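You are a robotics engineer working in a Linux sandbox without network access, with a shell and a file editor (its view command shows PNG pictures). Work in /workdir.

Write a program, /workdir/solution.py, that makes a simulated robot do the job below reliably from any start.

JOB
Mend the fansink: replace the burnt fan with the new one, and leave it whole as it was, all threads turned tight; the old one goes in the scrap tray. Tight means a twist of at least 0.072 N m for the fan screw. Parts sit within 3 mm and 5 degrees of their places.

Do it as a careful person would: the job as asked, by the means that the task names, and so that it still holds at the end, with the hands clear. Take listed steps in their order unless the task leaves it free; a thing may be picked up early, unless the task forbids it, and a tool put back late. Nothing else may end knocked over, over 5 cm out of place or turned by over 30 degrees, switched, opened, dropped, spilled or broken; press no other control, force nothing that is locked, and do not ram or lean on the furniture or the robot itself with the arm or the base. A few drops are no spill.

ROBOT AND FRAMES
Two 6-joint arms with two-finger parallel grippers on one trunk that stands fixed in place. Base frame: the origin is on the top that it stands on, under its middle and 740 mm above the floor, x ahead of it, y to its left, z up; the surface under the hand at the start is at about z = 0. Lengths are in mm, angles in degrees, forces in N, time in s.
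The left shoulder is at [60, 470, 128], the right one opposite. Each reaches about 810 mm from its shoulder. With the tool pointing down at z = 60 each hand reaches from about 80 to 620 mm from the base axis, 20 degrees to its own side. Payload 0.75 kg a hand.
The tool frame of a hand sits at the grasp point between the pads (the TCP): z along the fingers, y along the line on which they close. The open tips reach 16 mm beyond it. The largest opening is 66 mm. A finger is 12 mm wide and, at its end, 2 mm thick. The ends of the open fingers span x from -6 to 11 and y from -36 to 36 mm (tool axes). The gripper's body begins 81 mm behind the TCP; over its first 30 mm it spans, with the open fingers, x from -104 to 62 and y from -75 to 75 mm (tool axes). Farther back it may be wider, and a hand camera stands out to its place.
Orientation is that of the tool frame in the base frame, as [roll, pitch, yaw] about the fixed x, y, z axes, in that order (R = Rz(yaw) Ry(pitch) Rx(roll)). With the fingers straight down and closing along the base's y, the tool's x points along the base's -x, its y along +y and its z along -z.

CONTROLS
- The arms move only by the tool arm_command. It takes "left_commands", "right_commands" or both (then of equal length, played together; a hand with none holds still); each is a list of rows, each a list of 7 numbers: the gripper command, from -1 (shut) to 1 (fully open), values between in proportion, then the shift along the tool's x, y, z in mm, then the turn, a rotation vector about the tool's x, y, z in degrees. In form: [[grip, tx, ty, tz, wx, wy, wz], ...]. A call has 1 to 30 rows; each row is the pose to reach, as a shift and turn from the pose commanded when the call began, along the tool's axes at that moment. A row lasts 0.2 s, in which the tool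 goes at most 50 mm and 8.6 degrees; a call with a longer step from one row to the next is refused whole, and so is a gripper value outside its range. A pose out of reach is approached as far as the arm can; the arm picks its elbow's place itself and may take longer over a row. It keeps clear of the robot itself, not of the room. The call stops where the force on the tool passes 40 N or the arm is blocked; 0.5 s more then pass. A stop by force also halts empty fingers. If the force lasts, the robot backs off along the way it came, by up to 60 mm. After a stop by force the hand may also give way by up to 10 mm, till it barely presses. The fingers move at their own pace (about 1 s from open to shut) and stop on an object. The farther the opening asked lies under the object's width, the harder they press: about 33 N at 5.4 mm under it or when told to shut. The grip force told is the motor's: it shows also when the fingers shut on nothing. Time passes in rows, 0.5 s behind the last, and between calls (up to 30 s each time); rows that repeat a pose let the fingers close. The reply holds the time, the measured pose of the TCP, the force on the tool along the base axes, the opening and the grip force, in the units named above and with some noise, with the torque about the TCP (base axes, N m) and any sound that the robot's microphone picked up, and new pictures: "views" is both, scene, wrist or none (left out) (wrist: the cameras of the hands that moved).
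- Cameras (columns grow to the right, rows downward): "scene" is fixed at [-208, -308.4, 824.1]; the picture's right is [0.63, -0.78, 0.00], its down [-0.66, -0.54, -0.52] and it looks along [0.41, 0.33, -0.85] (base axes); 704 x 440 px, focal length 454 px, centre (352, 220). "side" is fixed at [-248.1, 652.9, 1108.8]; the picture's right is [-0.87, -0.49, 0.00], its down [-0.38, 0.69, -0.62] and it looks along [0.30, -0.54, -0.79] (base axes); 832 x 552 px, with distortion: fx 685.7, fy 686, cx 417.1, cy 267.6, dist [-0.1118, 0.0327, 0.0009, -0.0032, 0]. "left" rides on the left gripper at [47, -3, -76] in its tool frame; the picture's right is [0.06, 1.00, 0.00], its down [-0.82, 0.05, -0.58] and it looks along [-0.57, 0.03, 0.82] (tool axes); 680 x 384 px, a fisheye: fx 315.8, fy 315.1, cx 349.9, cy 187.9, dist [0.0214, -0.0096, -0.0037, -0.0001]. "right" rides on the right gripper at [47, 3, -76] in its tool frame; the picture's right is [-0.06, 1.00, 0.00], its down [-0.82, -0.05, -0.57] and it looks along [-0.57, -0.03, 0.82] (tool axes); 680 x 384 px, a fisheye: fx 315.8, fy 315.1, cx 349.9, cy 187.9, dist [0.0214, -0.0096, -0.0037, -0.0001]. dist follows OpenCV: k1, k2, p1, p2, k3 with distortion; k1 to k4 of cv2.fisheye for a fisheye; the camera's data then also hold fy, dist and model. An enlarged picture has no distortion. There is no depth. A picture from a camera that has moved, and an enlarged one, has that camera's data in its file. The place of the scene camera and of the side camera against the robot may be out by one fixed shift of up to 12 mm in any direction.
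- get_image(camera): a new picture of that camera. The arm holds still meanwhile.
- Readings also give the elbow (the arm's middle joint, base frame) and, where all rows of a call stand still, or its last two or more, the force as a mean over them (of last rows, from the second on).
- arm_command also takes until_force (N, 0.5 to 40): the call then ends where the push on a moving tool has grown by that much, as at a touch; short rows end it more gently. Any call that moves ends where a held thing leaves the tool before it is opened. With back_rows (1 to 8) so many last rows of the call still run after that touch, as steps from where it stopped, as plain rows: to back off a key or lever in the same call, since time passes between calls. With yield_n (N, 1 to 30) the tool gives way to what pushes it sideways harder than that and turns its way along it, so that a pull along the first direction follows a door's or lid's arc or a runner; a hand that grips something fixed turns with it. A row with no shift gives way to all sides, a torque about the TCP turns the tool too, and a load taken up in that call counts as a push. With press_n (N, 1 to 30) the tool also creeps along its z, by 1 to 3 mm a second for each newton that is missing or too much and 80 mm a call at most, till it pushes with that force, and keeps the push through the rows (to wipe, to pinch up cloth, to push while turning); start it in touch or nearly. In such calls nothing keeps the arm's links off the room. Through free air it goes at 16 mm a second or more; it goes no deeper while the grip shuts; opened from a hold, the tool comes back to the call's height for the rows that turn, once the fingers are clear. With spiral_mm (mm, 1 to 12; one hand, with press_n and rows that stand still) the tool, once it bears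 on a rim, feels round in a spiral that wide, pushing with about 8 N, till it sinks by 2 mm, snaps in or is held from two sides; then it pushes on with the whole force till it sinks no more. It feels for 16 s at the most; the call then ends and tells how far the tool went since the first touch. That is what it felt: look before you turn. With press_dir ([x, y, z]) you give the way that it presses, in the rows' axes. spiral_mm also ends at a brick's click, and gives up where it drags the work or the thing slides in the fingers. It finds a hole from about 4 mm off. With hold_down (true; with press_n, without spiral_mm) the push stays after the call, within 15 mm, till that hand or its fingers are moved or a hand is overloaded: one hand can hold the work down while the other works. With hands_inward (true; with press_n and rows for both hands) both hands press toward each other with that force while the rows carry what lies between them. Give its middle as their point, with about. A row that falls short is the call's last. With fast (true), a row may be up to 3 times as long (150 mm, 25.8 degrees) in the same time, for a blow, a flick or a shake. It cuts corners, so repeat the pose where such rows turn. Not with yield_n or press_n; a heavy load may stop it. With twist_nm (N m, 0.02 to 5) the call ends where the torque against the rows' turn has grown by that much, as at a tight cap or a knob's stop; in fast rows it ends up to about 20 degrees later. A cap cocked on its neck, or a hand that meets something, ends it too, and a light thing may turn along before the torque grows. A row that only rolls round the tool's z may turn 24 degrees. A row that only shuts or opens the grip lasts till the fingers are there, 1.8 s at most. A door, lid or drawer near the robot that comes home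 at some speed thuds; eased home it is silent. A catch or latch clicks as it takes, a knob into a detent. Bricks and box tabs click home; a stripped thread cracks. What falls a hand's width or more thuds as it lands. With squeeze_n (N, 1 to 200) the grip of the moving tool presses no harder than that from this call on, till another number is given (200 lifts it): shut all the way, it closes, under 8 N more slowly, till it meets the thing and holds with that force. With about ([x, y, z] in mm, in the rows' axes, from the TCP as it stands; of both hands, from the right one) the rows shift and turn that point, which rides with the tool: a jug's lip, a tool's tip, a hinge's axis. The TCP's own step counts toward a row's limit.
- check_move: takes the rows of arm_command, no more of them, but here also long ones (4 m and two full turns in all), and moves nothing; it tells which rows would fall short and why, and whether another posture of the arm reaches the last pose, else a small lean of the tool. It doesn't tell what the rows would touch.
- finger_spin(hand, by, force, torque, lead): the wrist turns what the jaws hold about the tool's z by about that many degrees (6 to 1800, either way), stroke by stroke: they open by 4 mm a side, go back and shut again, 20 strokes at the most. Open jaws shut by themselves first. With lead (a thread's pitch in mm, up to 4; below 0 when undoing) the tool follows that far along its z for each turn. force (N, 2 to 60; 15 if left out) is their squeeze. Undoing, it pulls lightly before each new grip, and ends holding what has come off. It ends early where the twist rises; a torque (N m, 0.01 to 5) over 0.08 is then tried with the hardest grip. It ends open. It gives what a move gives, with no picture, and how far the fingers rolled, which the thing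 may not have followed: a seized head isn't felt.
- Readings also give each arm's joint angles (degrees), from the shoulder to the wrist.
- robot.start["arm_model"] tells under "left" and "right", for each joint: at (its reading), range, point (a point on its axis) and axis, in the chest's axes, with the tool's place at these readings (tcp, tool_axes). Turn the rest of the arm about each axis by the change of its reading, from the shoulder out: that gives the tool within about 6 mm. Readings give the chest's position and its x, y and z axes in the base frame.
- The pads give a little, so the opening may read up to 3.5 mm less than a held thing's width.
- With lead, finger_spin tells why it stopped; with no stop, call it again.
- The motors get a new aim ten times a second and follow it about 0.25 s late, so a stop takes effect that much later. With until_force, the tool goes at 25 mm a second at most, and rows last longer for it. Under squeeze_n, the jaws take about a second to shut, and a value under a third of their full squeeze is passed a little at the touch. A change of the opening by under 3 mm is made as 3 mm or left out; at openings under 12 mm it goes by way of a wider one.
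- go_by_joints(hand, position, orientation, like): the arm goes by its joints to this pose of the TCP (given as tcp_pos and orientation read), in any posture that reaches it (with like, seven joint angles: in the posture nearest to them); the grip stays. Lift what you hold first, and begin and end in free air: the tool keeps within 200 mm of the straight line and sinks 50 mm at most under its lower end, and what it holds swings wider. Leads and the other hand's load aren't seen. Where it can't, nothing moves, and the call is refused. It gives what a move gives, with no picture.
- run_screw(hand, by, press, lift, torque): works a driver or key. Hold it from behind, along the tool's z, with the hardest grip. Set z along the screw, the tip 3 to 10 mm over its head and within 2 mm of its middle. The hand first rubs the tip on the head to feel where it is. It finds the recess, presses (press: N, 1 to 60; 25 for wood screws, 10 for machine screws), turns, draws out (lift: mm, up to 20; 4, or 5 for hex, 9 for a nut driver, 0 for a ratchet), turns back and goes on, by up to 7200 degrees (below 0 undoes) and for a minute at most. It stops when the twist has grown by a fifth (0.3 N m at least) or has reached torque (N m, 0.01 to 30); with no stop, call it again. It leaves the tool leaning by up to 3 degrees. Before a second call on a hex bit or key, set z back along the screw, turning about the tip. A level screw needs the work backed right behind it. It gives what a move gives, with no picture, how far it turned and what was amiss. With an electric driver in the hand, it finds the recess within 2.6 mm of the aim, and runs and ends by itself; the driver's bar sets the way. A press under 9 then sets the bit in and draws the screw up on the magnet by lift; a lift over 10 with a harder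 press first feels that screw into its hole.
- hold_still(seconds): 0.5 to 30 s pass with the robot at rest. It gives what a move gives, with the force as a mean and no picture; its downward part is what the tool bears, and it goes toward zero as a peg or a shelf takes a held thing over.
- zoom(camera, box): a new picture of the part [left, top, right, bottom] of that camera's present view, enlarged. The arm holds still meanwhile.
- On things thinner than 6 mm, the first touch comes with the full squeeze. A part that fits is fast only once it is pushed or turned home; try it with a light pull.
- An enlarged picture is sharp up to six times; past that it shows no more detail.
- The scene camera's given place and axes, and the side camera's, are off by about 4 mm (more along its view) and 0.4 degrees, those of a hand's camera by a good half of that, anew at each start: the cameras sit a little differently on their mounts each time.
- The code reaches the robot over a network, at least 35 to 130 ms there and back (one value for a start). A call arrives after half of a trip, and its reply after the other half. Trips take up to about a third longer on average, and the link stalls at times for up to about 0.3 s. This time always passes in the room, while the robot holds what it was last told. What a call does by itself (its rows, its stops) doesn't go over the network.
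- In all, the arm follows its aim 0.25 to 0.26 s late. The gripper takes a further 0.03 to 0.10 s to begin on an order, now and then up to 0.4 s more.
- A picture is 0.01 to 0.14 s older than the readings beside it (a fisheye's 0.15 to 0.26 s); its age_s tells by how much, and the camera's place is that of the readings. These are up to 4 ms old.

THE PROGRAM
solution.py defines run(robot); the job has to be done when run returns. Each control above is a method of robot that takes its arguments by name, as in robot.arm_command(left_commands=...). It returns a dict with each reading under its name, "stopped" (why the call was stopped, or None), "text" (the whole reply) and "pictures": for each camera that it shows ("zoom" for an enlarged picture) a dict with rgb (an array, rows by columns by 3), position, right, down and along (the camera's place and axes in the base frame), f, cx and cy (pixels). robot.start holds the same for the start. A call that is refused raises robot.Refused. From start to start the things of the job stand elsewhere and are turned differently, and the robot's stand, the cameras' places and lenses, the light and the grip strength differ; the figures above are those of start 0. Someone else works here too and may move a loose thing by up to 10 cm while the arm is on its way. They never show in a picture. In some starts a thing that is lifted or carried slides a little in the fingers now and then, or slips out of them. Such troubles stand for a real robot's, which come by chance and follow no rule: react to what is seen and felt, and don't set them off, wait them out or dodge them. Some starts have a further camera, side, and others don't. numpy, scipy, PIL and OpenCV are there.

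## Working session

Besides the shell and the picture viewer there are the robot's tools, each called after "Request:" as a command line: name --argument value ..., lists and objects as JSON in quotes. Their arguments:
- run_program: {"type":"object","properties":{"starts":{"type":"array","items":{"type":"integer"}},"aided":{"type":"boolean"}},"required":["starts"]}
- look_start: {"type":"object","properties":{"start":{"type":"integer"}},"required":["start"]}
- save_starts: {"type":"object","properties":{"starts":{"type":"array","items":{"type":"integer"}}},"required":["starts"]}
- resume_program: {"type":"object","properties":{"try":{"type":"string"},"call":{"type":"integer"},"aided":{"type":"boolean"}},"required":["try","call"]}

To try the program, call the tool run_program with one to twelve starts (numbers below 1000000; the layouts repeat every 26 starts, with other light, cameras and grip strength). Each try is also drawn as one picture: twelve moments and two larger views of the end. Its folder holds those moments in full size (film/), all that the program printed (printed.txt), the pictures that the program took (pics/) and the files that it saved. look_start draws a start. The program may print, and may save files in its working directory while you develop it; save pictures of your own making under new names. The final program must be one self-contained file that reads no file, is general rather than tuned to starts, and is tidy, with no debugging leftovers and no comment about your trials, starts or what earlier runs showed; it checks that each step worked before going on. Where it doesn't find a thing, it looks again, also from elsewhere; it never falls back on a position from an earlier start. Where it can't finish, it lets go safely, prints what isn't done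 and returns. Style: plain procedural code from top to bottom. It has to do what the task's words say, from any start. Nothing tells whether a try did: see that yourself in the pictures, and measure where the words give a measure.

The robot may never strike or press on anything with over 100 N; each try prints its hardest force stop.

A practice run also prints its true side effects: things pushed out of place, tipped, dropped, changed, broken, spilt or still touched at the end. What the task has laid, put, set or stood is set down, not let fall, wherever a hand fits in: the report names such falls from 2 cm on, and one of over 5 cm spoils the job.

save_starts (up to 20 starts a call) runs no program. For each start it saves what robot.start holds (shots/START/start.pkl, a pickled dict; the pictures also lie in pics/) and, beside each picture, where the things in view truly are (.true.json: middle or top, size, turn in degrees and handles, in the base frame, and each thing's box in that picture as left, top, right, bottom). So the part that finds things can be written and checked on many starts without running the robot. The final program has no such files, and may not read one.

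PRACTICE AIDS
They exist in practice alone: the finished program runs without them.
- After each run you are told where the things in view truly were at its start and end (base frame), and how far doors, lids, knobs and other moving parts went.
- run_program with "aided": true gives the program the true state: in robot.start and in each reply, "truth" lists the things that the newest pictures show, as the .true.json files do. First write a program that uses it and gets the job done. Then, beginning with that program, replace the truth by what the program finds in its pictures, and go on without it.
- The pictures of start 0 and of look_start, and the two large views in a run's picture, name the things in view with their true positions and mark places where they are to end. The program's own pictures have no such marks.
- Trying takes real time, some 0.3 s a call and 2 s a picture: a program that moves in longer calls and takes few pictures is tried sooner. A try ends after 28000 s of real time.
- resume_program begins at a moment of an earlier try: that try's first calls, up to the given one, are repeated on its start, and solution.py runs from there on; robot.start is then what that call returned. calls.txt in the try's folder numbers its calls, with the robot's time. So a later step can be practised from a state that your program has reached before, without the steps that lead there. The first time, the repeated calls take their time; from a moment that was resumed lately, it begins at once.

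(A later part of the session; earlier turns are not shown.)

```bash
cd /workdir; ls; wc -l src/*.py; cat fin.py | head -80; diff -rq src w/src_v7
```

```text
ba0.py
ba1.py
crop.py
dg.sh
drop.sh
drv.sh
e1.py
e2.py
e3.py
emb.py
fin.py
kin0.py
lf.sh
lg.py
lib0.py
mk.sh
mont.py
off.py
pics
runs
shots
solution.py
src
start0
sv.py
t1.py
t10.py
t11.py
t12.py
t13.py
t14.py
t15.py
t16.py
t17.py
t18.py
t19.py
t2.py
t20.py
t21.py
t22.py
t23.py
t24.py
t25.py
t26.py
t27.py
t28.py
t29.py
t3.py
t30.py
t31.py
t32.py
t33.py
t34.py
t35.py
t36.py
t37.py
t38.py
t39.py
t4.py
t40.py
t41.py
t42.py
t43.py
t44.py
t45.py
t5.py
t6.py
t60.py
t61.py
t62.py
t63.py
t64.py
t65.py
t66.py
t67.py
t68.py
t69.py
t7.py
t70.py
t71.py
t72.py
t8.py
t80.py
t81.py
t82.py
t83.py
t84.py
t85.py
t86.py
t87.py
t88.py
t89.py
t9.py
t90.py
t91.py
tab.py
vis0.py
w
x0.py
x1.py
x10.py
x11.py
x12.py
x13.py
x14.py
x15.py
x16.py
x17.py
x18.py
x19.py
x2.py
x20.py
x3.py
x4.py
x5.py
x6.py
x7.py
x8.py
x9.py
   69 src/a_base.py
  255 src/b_arm.py
  215 src/c_eye.py
  130 src/d_parts.py
   33 src/dev.py
  225 src/e_find.py
  166 src/f_screws.py
  225 src/g_carry.py
  201 src/h_driver.py
  228 src/i_job.py
 1747 total
"""Build the final solution.py from src/, without the tracing."""
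import ast, builtins, glob, re
src = "".join(open(p).read() for p in sorted(glob.glob("src/[a-z]_*.py")))
out = []
for l in src.split("\n"):
    if re.match(r'\s*(trace|note|record|save)\(', l) or re.match(r'\s*view\["last_fit"\] =', l):
        continue
    out.append(l.replace("except Lost as trouble:", "except Lost:"))
text = "\n".join(out)
t = ast.parse(text)
defined = {n.name for n in ast.walk(t) if isinstance(n, (ast.FunctionDef, ast.ClassDef, ast.ExceptHandler))} | {n.id for n in ast.walk(t) if isinstance(n, ast.Name) and isinstance(n.ctx, ast.Store)} | {a.arg for n in ast.walk(t) if isinstance(n, ast.arguments) for a in n.args + [x for x in (n.vararg, n.kwarg) if x]} | set(dir(builtins)) | {"np", "cv2", "Rotation"}
used = {n.id for n in ast.walk(t) if isinstance(n, ast.Name) and isinstance(n.ctx, ast.Load)}
print("undefined", used - defined)
print("unused top-level", [n.name for n in t.body if isinstance(n, (ast.FunctionDef, ast.ClassDef)) and n.name not in used],
      [x.id for n in t.body if isinstance(n, ast.Assign) for tg in n.targets for x in ast.walk(tg) if isinstance(x, ast.Name) and x.id not in used])
for f in t.body:
    if isinstance(f, ast.FunctionDef):
        st = {n.id for n in ast.walk(f) if isinstance(n, ast.Name) and isinstance(n.ctx, ast.Store)} | {a.arg for a in f.args.args}
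        ld = {n.id for n in ast.walk(f) if isinstance(n, ast.Name) and isinstance(n.ctx, ast.Load)}
        if st - ld - {"_"}:
            print("unused in", f.name, st - ld - {"_"})
print("long lines", [(i + 1, len(l)) for i, l in enumerate(out) if len(l) > 120])
print("lines", len(out))
open("solution.py", "w").write(text)
```

```bash
cd /workdir; python3 fin.py; sed -n 1,560p solution.py
```

```text
undefined set()
unused top-level ['run'] []
unused in fin_edges {'at'}
unused in ring_edges {'at'}
unused in blade_edges {'at'}
unused in hole_edges {'at'}
long lines []
lines 1663
"""Mend the fansink.

1. The right hand undoes the two fan screws with its fingers; they stay in their holes.
2. The left hand sets the burnt fan, with the guard and the screws on it, in the scrap tray.
3. The right hand puts the new fan on the heat sink's pins.
4. The left hand brings the guard back, with the screws hanging in it.
5. The right hand runs the screws in with its fingers.
6. The right hand tightens them with the screwdriver, and stands that in its rack again.

Things are found by fitting their edges in the hand cameras' pictures. The jig's plate
serves as the landmark that corrects the arms' readings. Lengths are in mm, angles in degrees.
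"""

import cv2
import numpy as np
from scipy.spatial.transform import Rotation

inv = np.linalg.inv
norm = np.linalg.norm


class Trouble(Exception):
    """A step could not be done."""


# ---------------------------------------------------------------- poses

def frame(R=np.eye(3), p=(0, 0, 0)):
    T = np.eye(4)
    T[:3, :3], T[:3, 3] = R, p
    return T


def turn(vector):
    return Rotation.from_rotvec(vector, degrees=True).as_matrix()


def rotvec(T):
    return Rotation.from_matrix(T[:3, :3]).as_rotvec(degrees=True)


def apply(T, points):
    return np.asarray(points, float) @ T[:3, :3].T + T[:3, 3]


def upright(x, y, z=0.0, yaw=0.0):
    return frame(turn([0, 0, yaw]), (x, y, z))


def shifted(T, by):
    return frame(T[:3, :3], T[:3, 3] + by)


def yaw_of(T):
    return float(np.degrees(np.arctan2(T[1, 0], T[0, 0])))


def levelled(T, z):
    return upright(T[0, 3], T[1, 3], z, yaw_of(T))


def wrap(angle, period=360.0):
    return (angle + period / 2) % period - period / 2


def gap(goal, T):
    """Shift and turn (base axes) that take the pose T to the goal."""
    return np.r_[goal[:3, 3] - T[:3, 3], rotvec(goal @ inv(T))]


# ---------------------------------------------------------------- the arms

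TIP = np.array([0.0, 0.0, 16.0])       # the fingers' ends in the tool frame
OPENING = 66.0
CRUISE = 200.0                         # the tool's height on long ways
JOINTS = [0, 1, 3, 4, 5, 6]
BODY_MIDDLE, BODY_HALF = np.array([-21.0, 0.0]), np.array([83.0, 75.0])    # the gripper's body in the tool frame
BODY_CORNERS = [(x, side * y, 0) for x, y in ((-104, 45), (-60, 75), (62, 75)) for side in (-1, 1)]
TRUNK_RADIUS = 20.0
FREE_UP_TO = 280.0                     # further ahead the leaflets stand in the gripper's way
PLAY = np.array([0.18, 0.72, 0.28, 0.16, 0.26, 0.12])   # half of each joint's dead band


def new_hand(robot, name):
    """All that is known of one arm: its model, its readings and its errors."""
    model = robot.start["arm_model"][name]
    chest = np.array(robot.start["chest position"], float)
    axes = np.array(model["axis"], float)[JOINTS]
    hand = {
        "robot": robot, "name": name, "grip": 1.0, "slack": np.zeros(6),
        "axes": axes / norm(axes, axis=1, keepdims=True),
        "points": np.array(model["point"], float)[JOINTS] + chest,
        "at": np.array(model["at"], float)[JOINTS],
        "range": np.array(model["range"], float)[JOINTS],
        "home": frame(nearest_rotation(np.array(model["tool_axes"]).T), model["tcp"] + chest),
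        "offsets": np.zeros(6), "residue": np.zeros(6), "sightings": [],
    }
    hand["told_mount"] = inv(hand["home"]) @ camera_pose(robot.start["pictures"][name])
    hand["mount"] = hand["told_mount"]
    take_readings(hand, robot.start)
    return hand


def nearest_rotation(M):
    U, _, V = np.linalg.svd(M)
    return U @ V


def camera_pose(picture):
    axes = np.array([picture["right"], picture["down"], picture["along"]]).T
    return frame(nearest_rotation(axes), picture["position"])


def forward(hand, q):
    """The tool's pose at the joint angles q, and its Jacobian (per degree)."""
    T, axes, points = np.eye(4), [], []
    for axis, point, R in zip(hand["axes"], hand["points"], turn(hand["axes"] * (q - hand["at"])[:, None])):
        axes.append(T[:3, :3] @ axis)
        points.append(apply(T, point))
        T = T @ frame(R, point - R @ point)
    T = T @ hand["home"]
    return T, np.vstack([np.radians(np.cross(axes, T[:3, 3] - points)).T, np.transpose(axes)])


def joints_for(hand, T, q):
    for _ in range(20):
        here, J = forward(hand, q)
        step = np.linalg.solve(J.T @ J + 1e-4 * np.eye(6), J.T @ gap(T, here))
        q = q + step / max(1.0, np.abs(step).max() / 20)
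        if np.abs(step).max() < 1e-3:
            break
    return q


def take_readings(hand, reply):
    name = hand["name"]
    R = Rotation.from_euler("xyz", reply[name + "_orientation"], degrees=True).as_matrix()
    read = frame(R, reply[name + "_tcp_pos"])
    hand["q"] = joints_for(hand, read, np.array(reply[name + "_joint angles"], float)[JOINTS])
    hand["width"] = reply[name + "_gripper_width"]
    hand["force"] = np.array(reply.get(name + "_mean force", reply[name + "_contact_force"]))


def tool(hand, q=None):
    """Where the tool truly is, as far as the pictures have shown."""
    T = forward(hand, (hand["q"] if q is None else q) + hand["offsets"])[0]
    return frame(turn(hand["residue"][3:]) @ T[:3, :3], T[:3, 3] + hand["residue"][:3])


def joints_to_reach(hand, goal, q):
    bare = frame(turn(-hand["residue"][3:]) @ goal[:3, :3], goal[:3, 3] - hand["residue"][:3])
    return joints_for(hand, bare, q + hand["offsets"]) - hand["offsets"]


def anchor(hand, q, true_tool, learn=True):
    """Take in a measured pose of the tool at the readings q; all such sightings give the joints' offsets."""
    if learn:
        hand["sightings"].append((q, true_tool))
        weight = np.array([2.0, 2.0, 2.0, 4.0, 4.0, 4.0]) / np.sqrt(1 + len(hand["sightings"]) / 4)
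        doubt = np.array([4.0, 1.5, 1.5, 2.5, 2.5, 3.0, 20.0, 20.0, 4.0])
        for _ in range(3):
            H, g = np.diag(doubt ** -2), -np.r_[hand["offsets"], 0, 0, 0] / doubt ** 2
            for seen_at, seen in hand["sightings"]:
                T, J = forward(hand, seen_at + hand["offsets"])
                A = np.c_[J, np.eye(6, 3)] * weight[:, None]
                H, g = H + A.T @ A, g + A.T @ (gap(seen, T) * weight)
            hand["offsets"] = hand["offsets"] + np.linalg.solve(H, g)[:6]
    hand["residue"] = gap(true_tool, forward(hand, q + hand["offsets"])[0])


def pointing_down(tip, facing):
    """The tool's pose with the fingers' ends at tip and the camera on the side `facing`."""
    return frame(turn([0, 0, facing]) @ np.diag([1.0, -1.0, -1.0]), tip) @ frame(p=-TIP)


def tip_of(hand):
    return apply(tool(hand), TIP)


def wrist_room(hand, pose):
    """How many degrees the wrist's roll stays from its stops at a pose of the tool."""
    return hand["range"][5, 1] - abs(wrap(joints_to_reach(hand, pose, hand["q"])[5]))


def room_for(pose, posts=()):
    """How far the gripper's body stays from the trunk, from upright posts (x, y, radius) and from the leaflets."""
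    posts = np.array([(0, 0, TRUNK_RADIUS), *posts])
    beside = np.abs(apply(inv(pose), posts)[:, :2] - BODY_MIDDLE) - BODY_HALF
    clear = norm(np.maximum(beside, 0), axis=1) + np.minimum(beside.max(1), 0) - posts[:, 2]
    return min(*clear, FREE_UP_TO - apply(pose, BODY_CORNERS)[:, 0].max())


def over(point):
    """The tool pointing down at a point, turned sideways where the leaflets leave no room."""
    return pointing_down(point, 180 if point[0] - BODY_CORNERS[0][0] < FREE_UP_TO - 15 else 265)


def path_to(hand, goal, step, q):
    """Joint angles along the straight way to the goal, with the wrist's roll kept in range."""
    start = tool(hand, q)
    for extra in (0, -360, 360):
        relative = inv(start) @ goal
        roll = np.degrees(np.arctan2(relative[1, 0] - relative[0, 1], relative[0, 0] + relative[1, 1]))
        lean = rotvec(relative[:3, :3] @ turn([0, 0, -roll]))
        roll += extra
        if abs(roll) > 350:
            continue
        shift = goal[:3, 3] - start[:3, 3]
        count = int(max(1, np.ceil(max(norm(shift) / step, np.hypot(roll, norm(lean)) / 7.0))))
        path = [q]
        for share in np.arange(1, count + 1) / count:
            R = start[:3, :3] @ turn(lean * share) @ turn([0, 0, roll * share])
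            path.append(joints_to_reach(hand, frame(R, start[:3, 3] + shift * share), path[-1]))
        if abs(path[-1][5]) < hand["range"][5, 1] - 2:
            return path[1:]
    raise Trouble("the wrist cannot turn that far")


def row(hand, T):
    return [hand["grip"], *map(float, T[:3, 3]), *map(float, rotvec(T))]


def command(hand, rows, **options):
    reply = hand["robot"].arm_command(**{hand["name"] + "_commands": rows}, **options)
    take_readings(hand, reply)
    return reply


def follow(hand, path, **options):
    """Run through joint angles, aiming past each joint's dead band. Gives why it stopped, or None."""
    for first in range(0, len(path), 30):
        part, before = path[first:first + 30], hand["q"]
        aimed = inv(forward(hand, before + hand["slack"])[0])
        rows, slack, last = [], hand["slack"], before
        for q in part:
            slack = np.clip(slack + PLAY * (q - last) / 0.06, -PLAY, PLAY) if len(path) > 1 \
                else PLAY * np.tanh((q - last) / np.where((q - last) * slack > 0, 0.04, 0.1))
            rows.append(row(hand, aimed @ forward(hand, q + slack)[0]))
            last = q
        stopped = command(hand, rows, **options)["stopped"]
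        if stopped:
            hand["slack"] = np.zeros(6)
            return stopped
        moved, slack = hand["q"] - before, slack + part[-1] - hand["q"]
        trust = 0.4 * np.clip((np.abs(moved) - 0.08) / 0.1, 0, 1)
        sliding = PLAY * np.sign(moved if len(part) < 3 else hand["q"] - part[-3])
        hand["slack"] = np.clip(slack + trust * (sliding - slack), -PLAY - 0.12, PLAY + 0.12)
    return None


def move(hand, *goals, step=35.0, **options):
    path = [hand["q"]]
    for goal in goals:
        path += path_to(hand, goal, step, path[-1])
    return follow(hand, path[1:], **options)


def rise(hand, z, step=12.0):
    """Take the fingers' ends straight up to the height z."""
    if z > tip_of(hand)[2]:
        move(hand, shifted(tool(hand), (0, 0, z - tip_of(hand)[2])), step=step)


def travel(hand, goal, step=35.0):
    """Go round the trunk to a pose, up first and down last."""
    start = tool(hand)
    z = float(np.median([start[2, 3], goal[2, 3], CRUISE]))
    a, b = complex(*start[:2, 3]), complex(*goal[:2, 3])
    middle = np.sqrt(abs(a) * abs(b)) * np.exp(0.5j * (np.angle(a) + np.angle(b)))
    way = [frame(start[:3, :3], (a.real, a.imag, z))] if z > start[2, 3] + 10 else []
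    if abs(np.angle(a) - np.angle(b)) > 0.6:
        way.append(pointing_down((middle.real, middle.imag, z - TIP[2]), 180))
    if z > goal[2, 3] + 10:
        way.append(frame(goal[:3, :3], (b.real, b.imag, z)))
    return move(hand, *way, goal, step=step)


def settle(hand, goal, point=TIP, across=0.5, height=0.6, angle=0.8, pace=3.0, tries=12):
    """Nudge the arm until a point that rides with the tool is at its place. Tells whether it got there."""
    wound = np.zeros(6)
    first = int(abs(apply(goal, point) - apply(tool(hand), point))[2] / pace)
    for attempt in range(-first, tries + 1):
        T, before = tool(hand), hand["q"]
        miss, lean = apply(goal, point) - apply(T, point), rotvec(goal @ inv(T))
        ease = 1 + max(attempt, 0) / tries
        if norm(miss[:2]) < across * ease and abs(miss[2]) < height * ease and norm(lean) < angle * ease:
            return True
        if attempt == tries:
            return False
        miss[2] = np.clip(miss[2], -pace, pace)
        J = forward(hand, before + hand["offsets"])[1]
        J[:3] += np.radians(np.cross(J[3:].T, T[:3, :3] @ point)).T
        weight = 1 / np.array([across, across, min(height, 1.0), angle, angle, angle])
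        A, cost = J * weight[:, None], np.array([1.0, 0.5, 0.5, 0.3, 0.5, 0.3])
        wanted = A.T @ (np.r_[miss, lean] * weight)
        nudge = np.linalg.solve(A.T @ A + np.diag(cost), wanted)
        if norm(lean) < angle * ease:          # reversing a joint with much play is what costs accuracy
            cost = cost + (nudge * hand["slack"] < 0) * 40 * PLAY ** 2
            nudge = np.linalg.solve(A.T @ A + np.diag(cost), wanted)
        nudge *= 0.85 / max(1.0, norm(miss) / 6, norm(lean) / 5)
        if follow(hand, [before + nudge]):
            return False
        stuck = np.abs(hand["q"] - before) < 0.3 * np.abs(nudge)
        more = np.clip(wound + 0.7 * nudge * stuck, -0.4, 0.4) - wound
        wound, hand["slack"] = wound + more, hand["slack"] - more


def roll(hand, width, by=0.0):
    """Set the fingers, then roll the wrist, with the other joints' aims in the middle of their dead bands."""
    before, others = hand["q"], np.array([1, 1, 1, 1, 1, 0])
    centred = inv(forward(hand, before + hand["slack"] * others)[0]) @ forward(hand, before)[0]
    rows = [row(hand, centred)]
    hand["grip"] = float(np.clip(2 * width / OPENING - 1, -1, 1))
    count = max(1, int(np.ceil(abs(by) / 23.5)))
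    rows += [row(hand, centred @ upright(0, 0, 0, by * k / count)) for k in range(count + 1)]
    stopped = command(hand, rows)["stopped"]
    hand["slack"] = np.zeros(6) if stopped else np.clip((before - hand["q"]) * others, -PLAY, PLAY)
    return stopped


def facing_of(hand):
    return yaw_of(tool(hand)) % 360

# ---------------------------------------------------------------- pictures and edge fitting

GREY, YELLOW, RED, BLUE = range(4)
CHANNELS = np.array([[1 / 3, 1 / 3, 1 / 3], [0.5, 0.5, -1], [1, -0.5, -0.5], [-0.7, -0.3, 1]], np.float32)
NEAR_BOX = [165, 0, 535, 200]
WIDE_BOX = [90, 0, 610, 200]
CLOSE_BOX = [305, 105, 395, 195]


def prepared(picture):
    channels = cv2.GaussianBlur(picture["rgb"].astype(np.float32) @ CHANNELS.T, (0, 0), 0.8)
    return {"rgb": picture["rgb"], "channels": channels, "f": picture["f"], "mask": None,
            "centre": np.array([picture["cx"], picture["cy"]]) - 0.5, "told": camera_pose(picture)}


def look(hand, box=NEAR_BOX):
    """An enlarged picture from the hand's camera, with the readings that belong to it."""
    take_readings(hand, hand["robot"].hold_still(seconds=0.5))
    view = prepared(hand["robot"].zoom(camera=hand["name"], box=box)["pictures"]["zoom"])
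    view["q"], view["mask"] = hand["q"], finger_mask(view, hand)
    return view


def eye(hand, view):
    return tool(hand, view["q"]) @ hand["mount"]


def pixels(view, Q):
    return view["centre"] + view["f"] * Q[..., :2] / np.maximum(Q[..., 2:], 1e-3)


def sample(image, uv):
    uv = uv.astype(np.float32)
    return cv2.remap(image, uv[..., 0], uv[..., 1], cv2.INTER_LINEAR, borderMode=cv2.BORDER_REPLICATE)


# An edge model is an array of rows: point, tangent, channel and sign. Seen from
# above, the side left of the tangent is the brighter one if the sign is 1, the
# darker one if it is -1, and either if it is 0. A part's model is a function that
# gives its edges as they show from the point `at`, in the part's own frame.

def line(a, b, channel, sign, step=2.0, trim=1.0):
    a, b = np.array(a, float), np.array(b, float)
    length = norm(b - a)
    along = np.linspace(trim, length - trim, max(2, int((length - 2 * trim) / step) + 1))
    tangent = (b - a) / length
    return np.c_[a + along[:, None] * tangent, np.tile([*tangent, channel, sign], (len(along), 1))]


def circle(x, y, z, radius, channel, sign, count=12):
    a = (np.arange(count) + 0.5) * 2 * np.pi / count
    ones = np.ones(count)
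    return np.c_[x + radius * np.cos(a), y + radius * np.sin(a), z * ones,
                 -np.sin(a), np.cos(a), 0 * ones, channel * ones, sign * ones]


def sides(half_x, half_y, at):
    """The four sides of a box, anticlockwise, and whether each faces the point `at`."""
    corners = [(half_x, -half_y), (half_x, half_y), (-half_x, half_y), (-half_x, -half_y)]
    facing = (at[0] > half_x, at[1] > half_y, at[0] < -half_x, at[1] < -half_y)
    return [(corners[k], corners[(k + 1) % 4], facing[k]) for k in range(4)]


def outline(half_x, half_y, bottom, top, at, channel, sign, step=2.0, trim=2.0):
    return np.vstack([line((*a, bottom if facing else top), (*b, bottom if facing else top), channel, sign, step, trim)
                      for a, b, facing in sides(half_x, half_y, at)])


def placed(T, edges):
    return np.c_[apply(T, edges[:, :3]), edges[:, 3:6] @ T[:3, :3].T, edges[:, 6:]]


def unhidden(edges, at, low, high, T=np.eye(4)):
    """The edges that a box (from low to high in the frame T) doesn't hide from the point `at`."""
    at = apply(inv(T), at)
    ray = apply(inv(T), edges[:, :3]) - at
    ray[np.abs(ray) < 1e-9] = 1e-9
    a, b = (np.array(low) - at) / ray, (np.array(high) - at) / ray
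    enters, leaves = np.minimum(a, b).max(1), np.maximum(a, b).min(1)
    return edges[(enters > leaves) | (leaves < 0) | (enters > 1 - 0.3 / norm(ray, axis=1))]


def in_sight(view, Q):
    uv = pixels(view, Q)
    rows, columns = view["rgb"].shape[:2]
    inside = (Q[..., 2] > 5) & (uv > 3).all(-1) & (uv < [columns - 4, rows - 4]).all(-1)
    if view["mask"] is None:
        return inside
    at = np.clip(uv, 0, [columns - 1, rows - 1]).astype(int)
    return inside & (view["mask"][at[..., 1], at[..., 0]] == 0)


def nearest_edges(view, T, edges, reach):
    """For each model point, the best step in the picture along its normal: place, normal and strength."""
    Q = apply(T, edges[:, :3])
    uv = pixels(view, Q)
    tangent = pixels(view, Q + 0.05 * edges[:, 3:6] @ T[:3, :3].T) - uv
    tangent /= norm(tangent, axis=1, keepdims=True) + 1e-12
    normal = np.c_[-tangent[:, 1], tangent[:, 0]]
    s, each = np.arange(-reach - 1.5, reach + 1.51, 0.5), np.arange(len(edges))
    across = uv[:, None] + s[None, :, None] * normal[:, None]
    profile = sum(sample(view["channels"], across + k * tangent[:, None]) for k in (-1, 0, 1))
    profile = profile[each, :, edges[:, 6].astype(int)] / 3
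    step, s = profile[:, :-4] - profile[:, 4:], s[2:-2]
    step = np.where(edges[:, 7:] == 0, np.abs(step), step * edges[:, 7:])
    peak = (step[:, 1:-1] >= step[:, :-2]) & (step[:, 1:-1] > step[:, 2:])
    merit = peak * np.sqrt(np.maximum(step[:, 1:-1], 0)) * np.exp(-0.5 * (s[1:-1] / (0.8 * reach)) ** 2)
    k = merit.argmax(1) + 1
    a, b, c = step[each, k - 1], step[each, k], step[each, k + 1]
    offset = s[k] + np.clip(0.25 * (a - c) / np.minimum(a - 2 * b + c, -1e-6), -0.5, 0.5)
    return uv + offset[:, None] * normal, normal, np.where(peak[each, k - 1], b, 0)


def fit(view, T, model, reaches=(8, 5, 3, 2, 2), stiffness=(0.01,) * 3 + (1.0,) * 3, weak=4.0):
    """Refine the pose T of a model in the camera's frame. Gives the pose and the share of edges found."""
    start, share = T, 0.0
    hold = np.array(stiffness, float)
    for reach in reaches:
        edges = model(inv(T)[:3, 3])
        edges = edges[in_sight(view, apply(T, edges[:, :3]))]
        if len(edges) < 20:
            return T, 0.0
        found, normal, strength = nearest_edges(view, T, edges, reach)
        sure = np.clip(strength / (3 * weak), 0, 1) * (strength > weak)
        for scale in (0.5, 0.5, 0.25, 0.25, 0.25):
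            Q = apply(T, edges[:, :3])
            miss = ((found - pixels(view, Q)) * normal).sum(1)
            G = (np.c_[normal, -(normal * Q[:, :2]).sum(1) / Q[:, 2]] * view["f"] / Q[:, 2:]) @ T[:3, :3]
            J = np.c_[G, np.radians(np.cross(edges[:, :3], G))]
            w = sure / (1 + (miss / (reach * scale)) ** 2) ** 2
            away = inv(start) @ T
            d = np.linalg.solve(J.T @ (J * w[:, None]) + np.diag(hold),
                                J.T @ (w * miss) - hold * np.r_[away[:3, 3], rotvec(away)])
            T = T @ frame(turn(d[3:]), d[:3])
        share = float(np.mean((sure > 0) & (np.abs(miss) < 1.0)))
    return T, share


def from_above(view, camera, z, centre, span, cell):
    """The picture laid onto the plane at height z (rows along x, columns along y), and what of it is in sight."""
    steps = np.arange(-int(span / cell), int(span / cell) + 1) * cell
    X, Y = np.meshgrid(centre[0] + steps, centre[1] + steps, indexing="ij")
    Q = apply(inv(camera), np.dstack([X, Y, np.full_like(X, z)]))
    return sample(view["channels"], pixels(view, Q)), in_sight(view, Q), X, Y


def sweep(view, camera, edges, z, centre, span, yaws, cell=1.0, keep=3, soft=3.0):
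    """The likeliest places (x, y, yaw) of a flat edge model on the plane at height z."""
    size = int(norm(edges[:, :2], axis=1).max() / cell) + 2
    flat, seen, X, Y = from_above(view, camera, z, centre, span + size * cell, cell)
    flat, slopes = cv2.GaussianBlur(flat, (0, 0), 1.3), {}
    powers = np.where(edges[:, 7] == 0, 2, 1)          # squaring a direction drops its sign
    for channel, power in set(zip(edges[:, 6].astype(int), powers)):
        along_x, along_y = np.gradient(flat[..., channel])
        slope = ((along_x + 1j * along_y) * seen / (np.hypot(along_x, along_y) + soft)) ** power
        slopes[channel, power] = np.dstack([slope.real, slope.imag]).astype(np.float32)
    scores = []
    for yaw in yaws:
        turned, score = placed(upright(0, 0, 0, yaw), edges), 0
        at = np.round(turned[:, :2] / cell).astype(int) + size
        brighter = ((1j * turned[:, 3] - turned[:, 4]) * np.where(edges[:, 7] < 0, -1, 1)) ** powers
        for (channel, power), slope in slopes.items():
            kernel = np.zeros((2 * size + 1, 2 * size + 1, 2), np.float32)
            own = (edges[:, 6] == channel) & (powers == power)
            np.add.at(kernel, (at[own, 0], at[own, 1]), np.c_[brighter.real, brighter.imag][own])
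            score = score + cv2.matchTemplate(slope, kernel, cv2.TM_CCORR)
        scores.append(score)
    scores, places = np.array(scores), []
    for _ in range(keep):
        k, i, j = np.unravel_index(scores.argmax(), scores.shape)
        places.append((X[i + size, j + size], Y[i + size, j + size], yaws[k]))
        scores[max(0, k - 2):k + 3, max(0, i - 6):i + 7, max(0, j - 6):j + 7] = -np.inf
    return places


# ---------------------------------------------------------------- the fingers in their camera

def finger_corners(width, side):
    """A finger's outline: far up its outer edge, round its end, far up its inner edge."""
    points = np.array([(13.4, 18.3, -14.0), (7.6, 4.4, 16.0), (8.4, 0.0, 16.0), (-1.3, 0.0, 16.0), (-16.7, 4.3, -24.0)])
    return (points + [0, width / 2, 0]) * [1, side, 1]


def finger_edges(width):
    edges = []
    for side in (-1, 1):
        corners = finger_corners(width, side)
        for a, b in ((0, 1), (2, 3), (3, 4)):
            edges.append(line(corners[a], corners[b], GREY, 0, 0.6 if a == 2 else 1.5, 1.2))
    return np.vstack(edges)


def finger_mask(view, hand):
    mask = np.zeros(view["rgb"].shape[:2], np.uint8)
    for side in (-1, 1):
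        uv = pixels(view, apply(inv(hand["mount"]), finger_corners(hand["width"], side)))
        uv = np.vstack([[uv[0, 0] + side * 900, 2000], uv[0] + [side * 900, -30], uv, [uv[-1, 0], 2000]])
        cv2.fillPoly(mask, [np.round(uv).astype(np.int32)], 1)
    return cv2.dilate(mask, np.ones((9, 9), np.uint8))


def calibrate_mount(hand, view):
    """Find the camera's place on the hand from the open fingers' outlines."""
    edges, bare = finger_edges(hand["width"]), dict(view, mask=None)
    fits = [fit(bare, inv(hand["told_mount"]) @ frame(p=(x, y, 0)), lambda at: edges,
                (20, 12, 7, 4, 2, 2), (0.01,) * 3 + (30.0,) * 3) for x in (-4, 0, 4) for y in (-3, 3)]
    T, share = max(fits, key=lambda f: f[1])
    if share > 0.7:
        hand["mount"] = inv(T)
    return share > 0.7


# ---------------------------------------------------------------- the parts (mm, z up from each one's underside)

HALF = 30.0                            # half the width of a fan and of the guard
HOLE = 24.5                            # their holes, from the middle lines
SINK_TOP, FAN_HEIGHT, GUARD_HEIGHT = 38.0, 25.0, 7.0
FAN_TOP = SINK_TOP + FAN_HEIGHT
GUARD_TOP = FAN_TOP + GUARD_HEIGHT
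PIN_TOP = 69.0
HEAD_HEIGHT, SCREW_LENGTH = 4.0, 40.0
THREAD_TURNS, THREAD_DEPTH = 4.0, 2.8
TRAY_FLOOR, TRAY_RIM = 4.0, 35.0
HANDLE_TOP, HANDLE_RADIUS = 134.0, 15.0
DRIVER_LENGTH, HOLE_DEPTH = 130.0, 27.0
CAP = ((13.4, 117.8), (13.35, 124.4), (9.0, 130.0))    # the rings of the screwdriver's cap: radius and height
CORNERS = HOLE * np.array([(1, -1), (-1, 1), (1, 1), (-1, -1)])
FAN_MIDDLE = np.array([0.0, 0.0, FAN_HEIGHT / 2])
ABOVE = np.array([0.0, 0.0, 1000.0])


def plate_edges(at):
    edges = [outline(56.05, 72.1, 0, 7.05, at, YELLOW, 1, 3)]
    for x, y in ((49.15, 65.2), (49.15, -65.2), (-49.15, 65.2), (-49.15, -65.2)):
        edges += [circle(x, y, 9.4, 1.3, GREY, -1, 8), circle(x, y, 9.4, 3.4, YELLOW, -1, 10)]
    edges = unhidden(np.vstack(edges), at, (-39, -51, 0), (39, 51, 22))
    edges = unhidden(edges, at, (-34, -46, 0), (34, 46, SINK_TOP))
```

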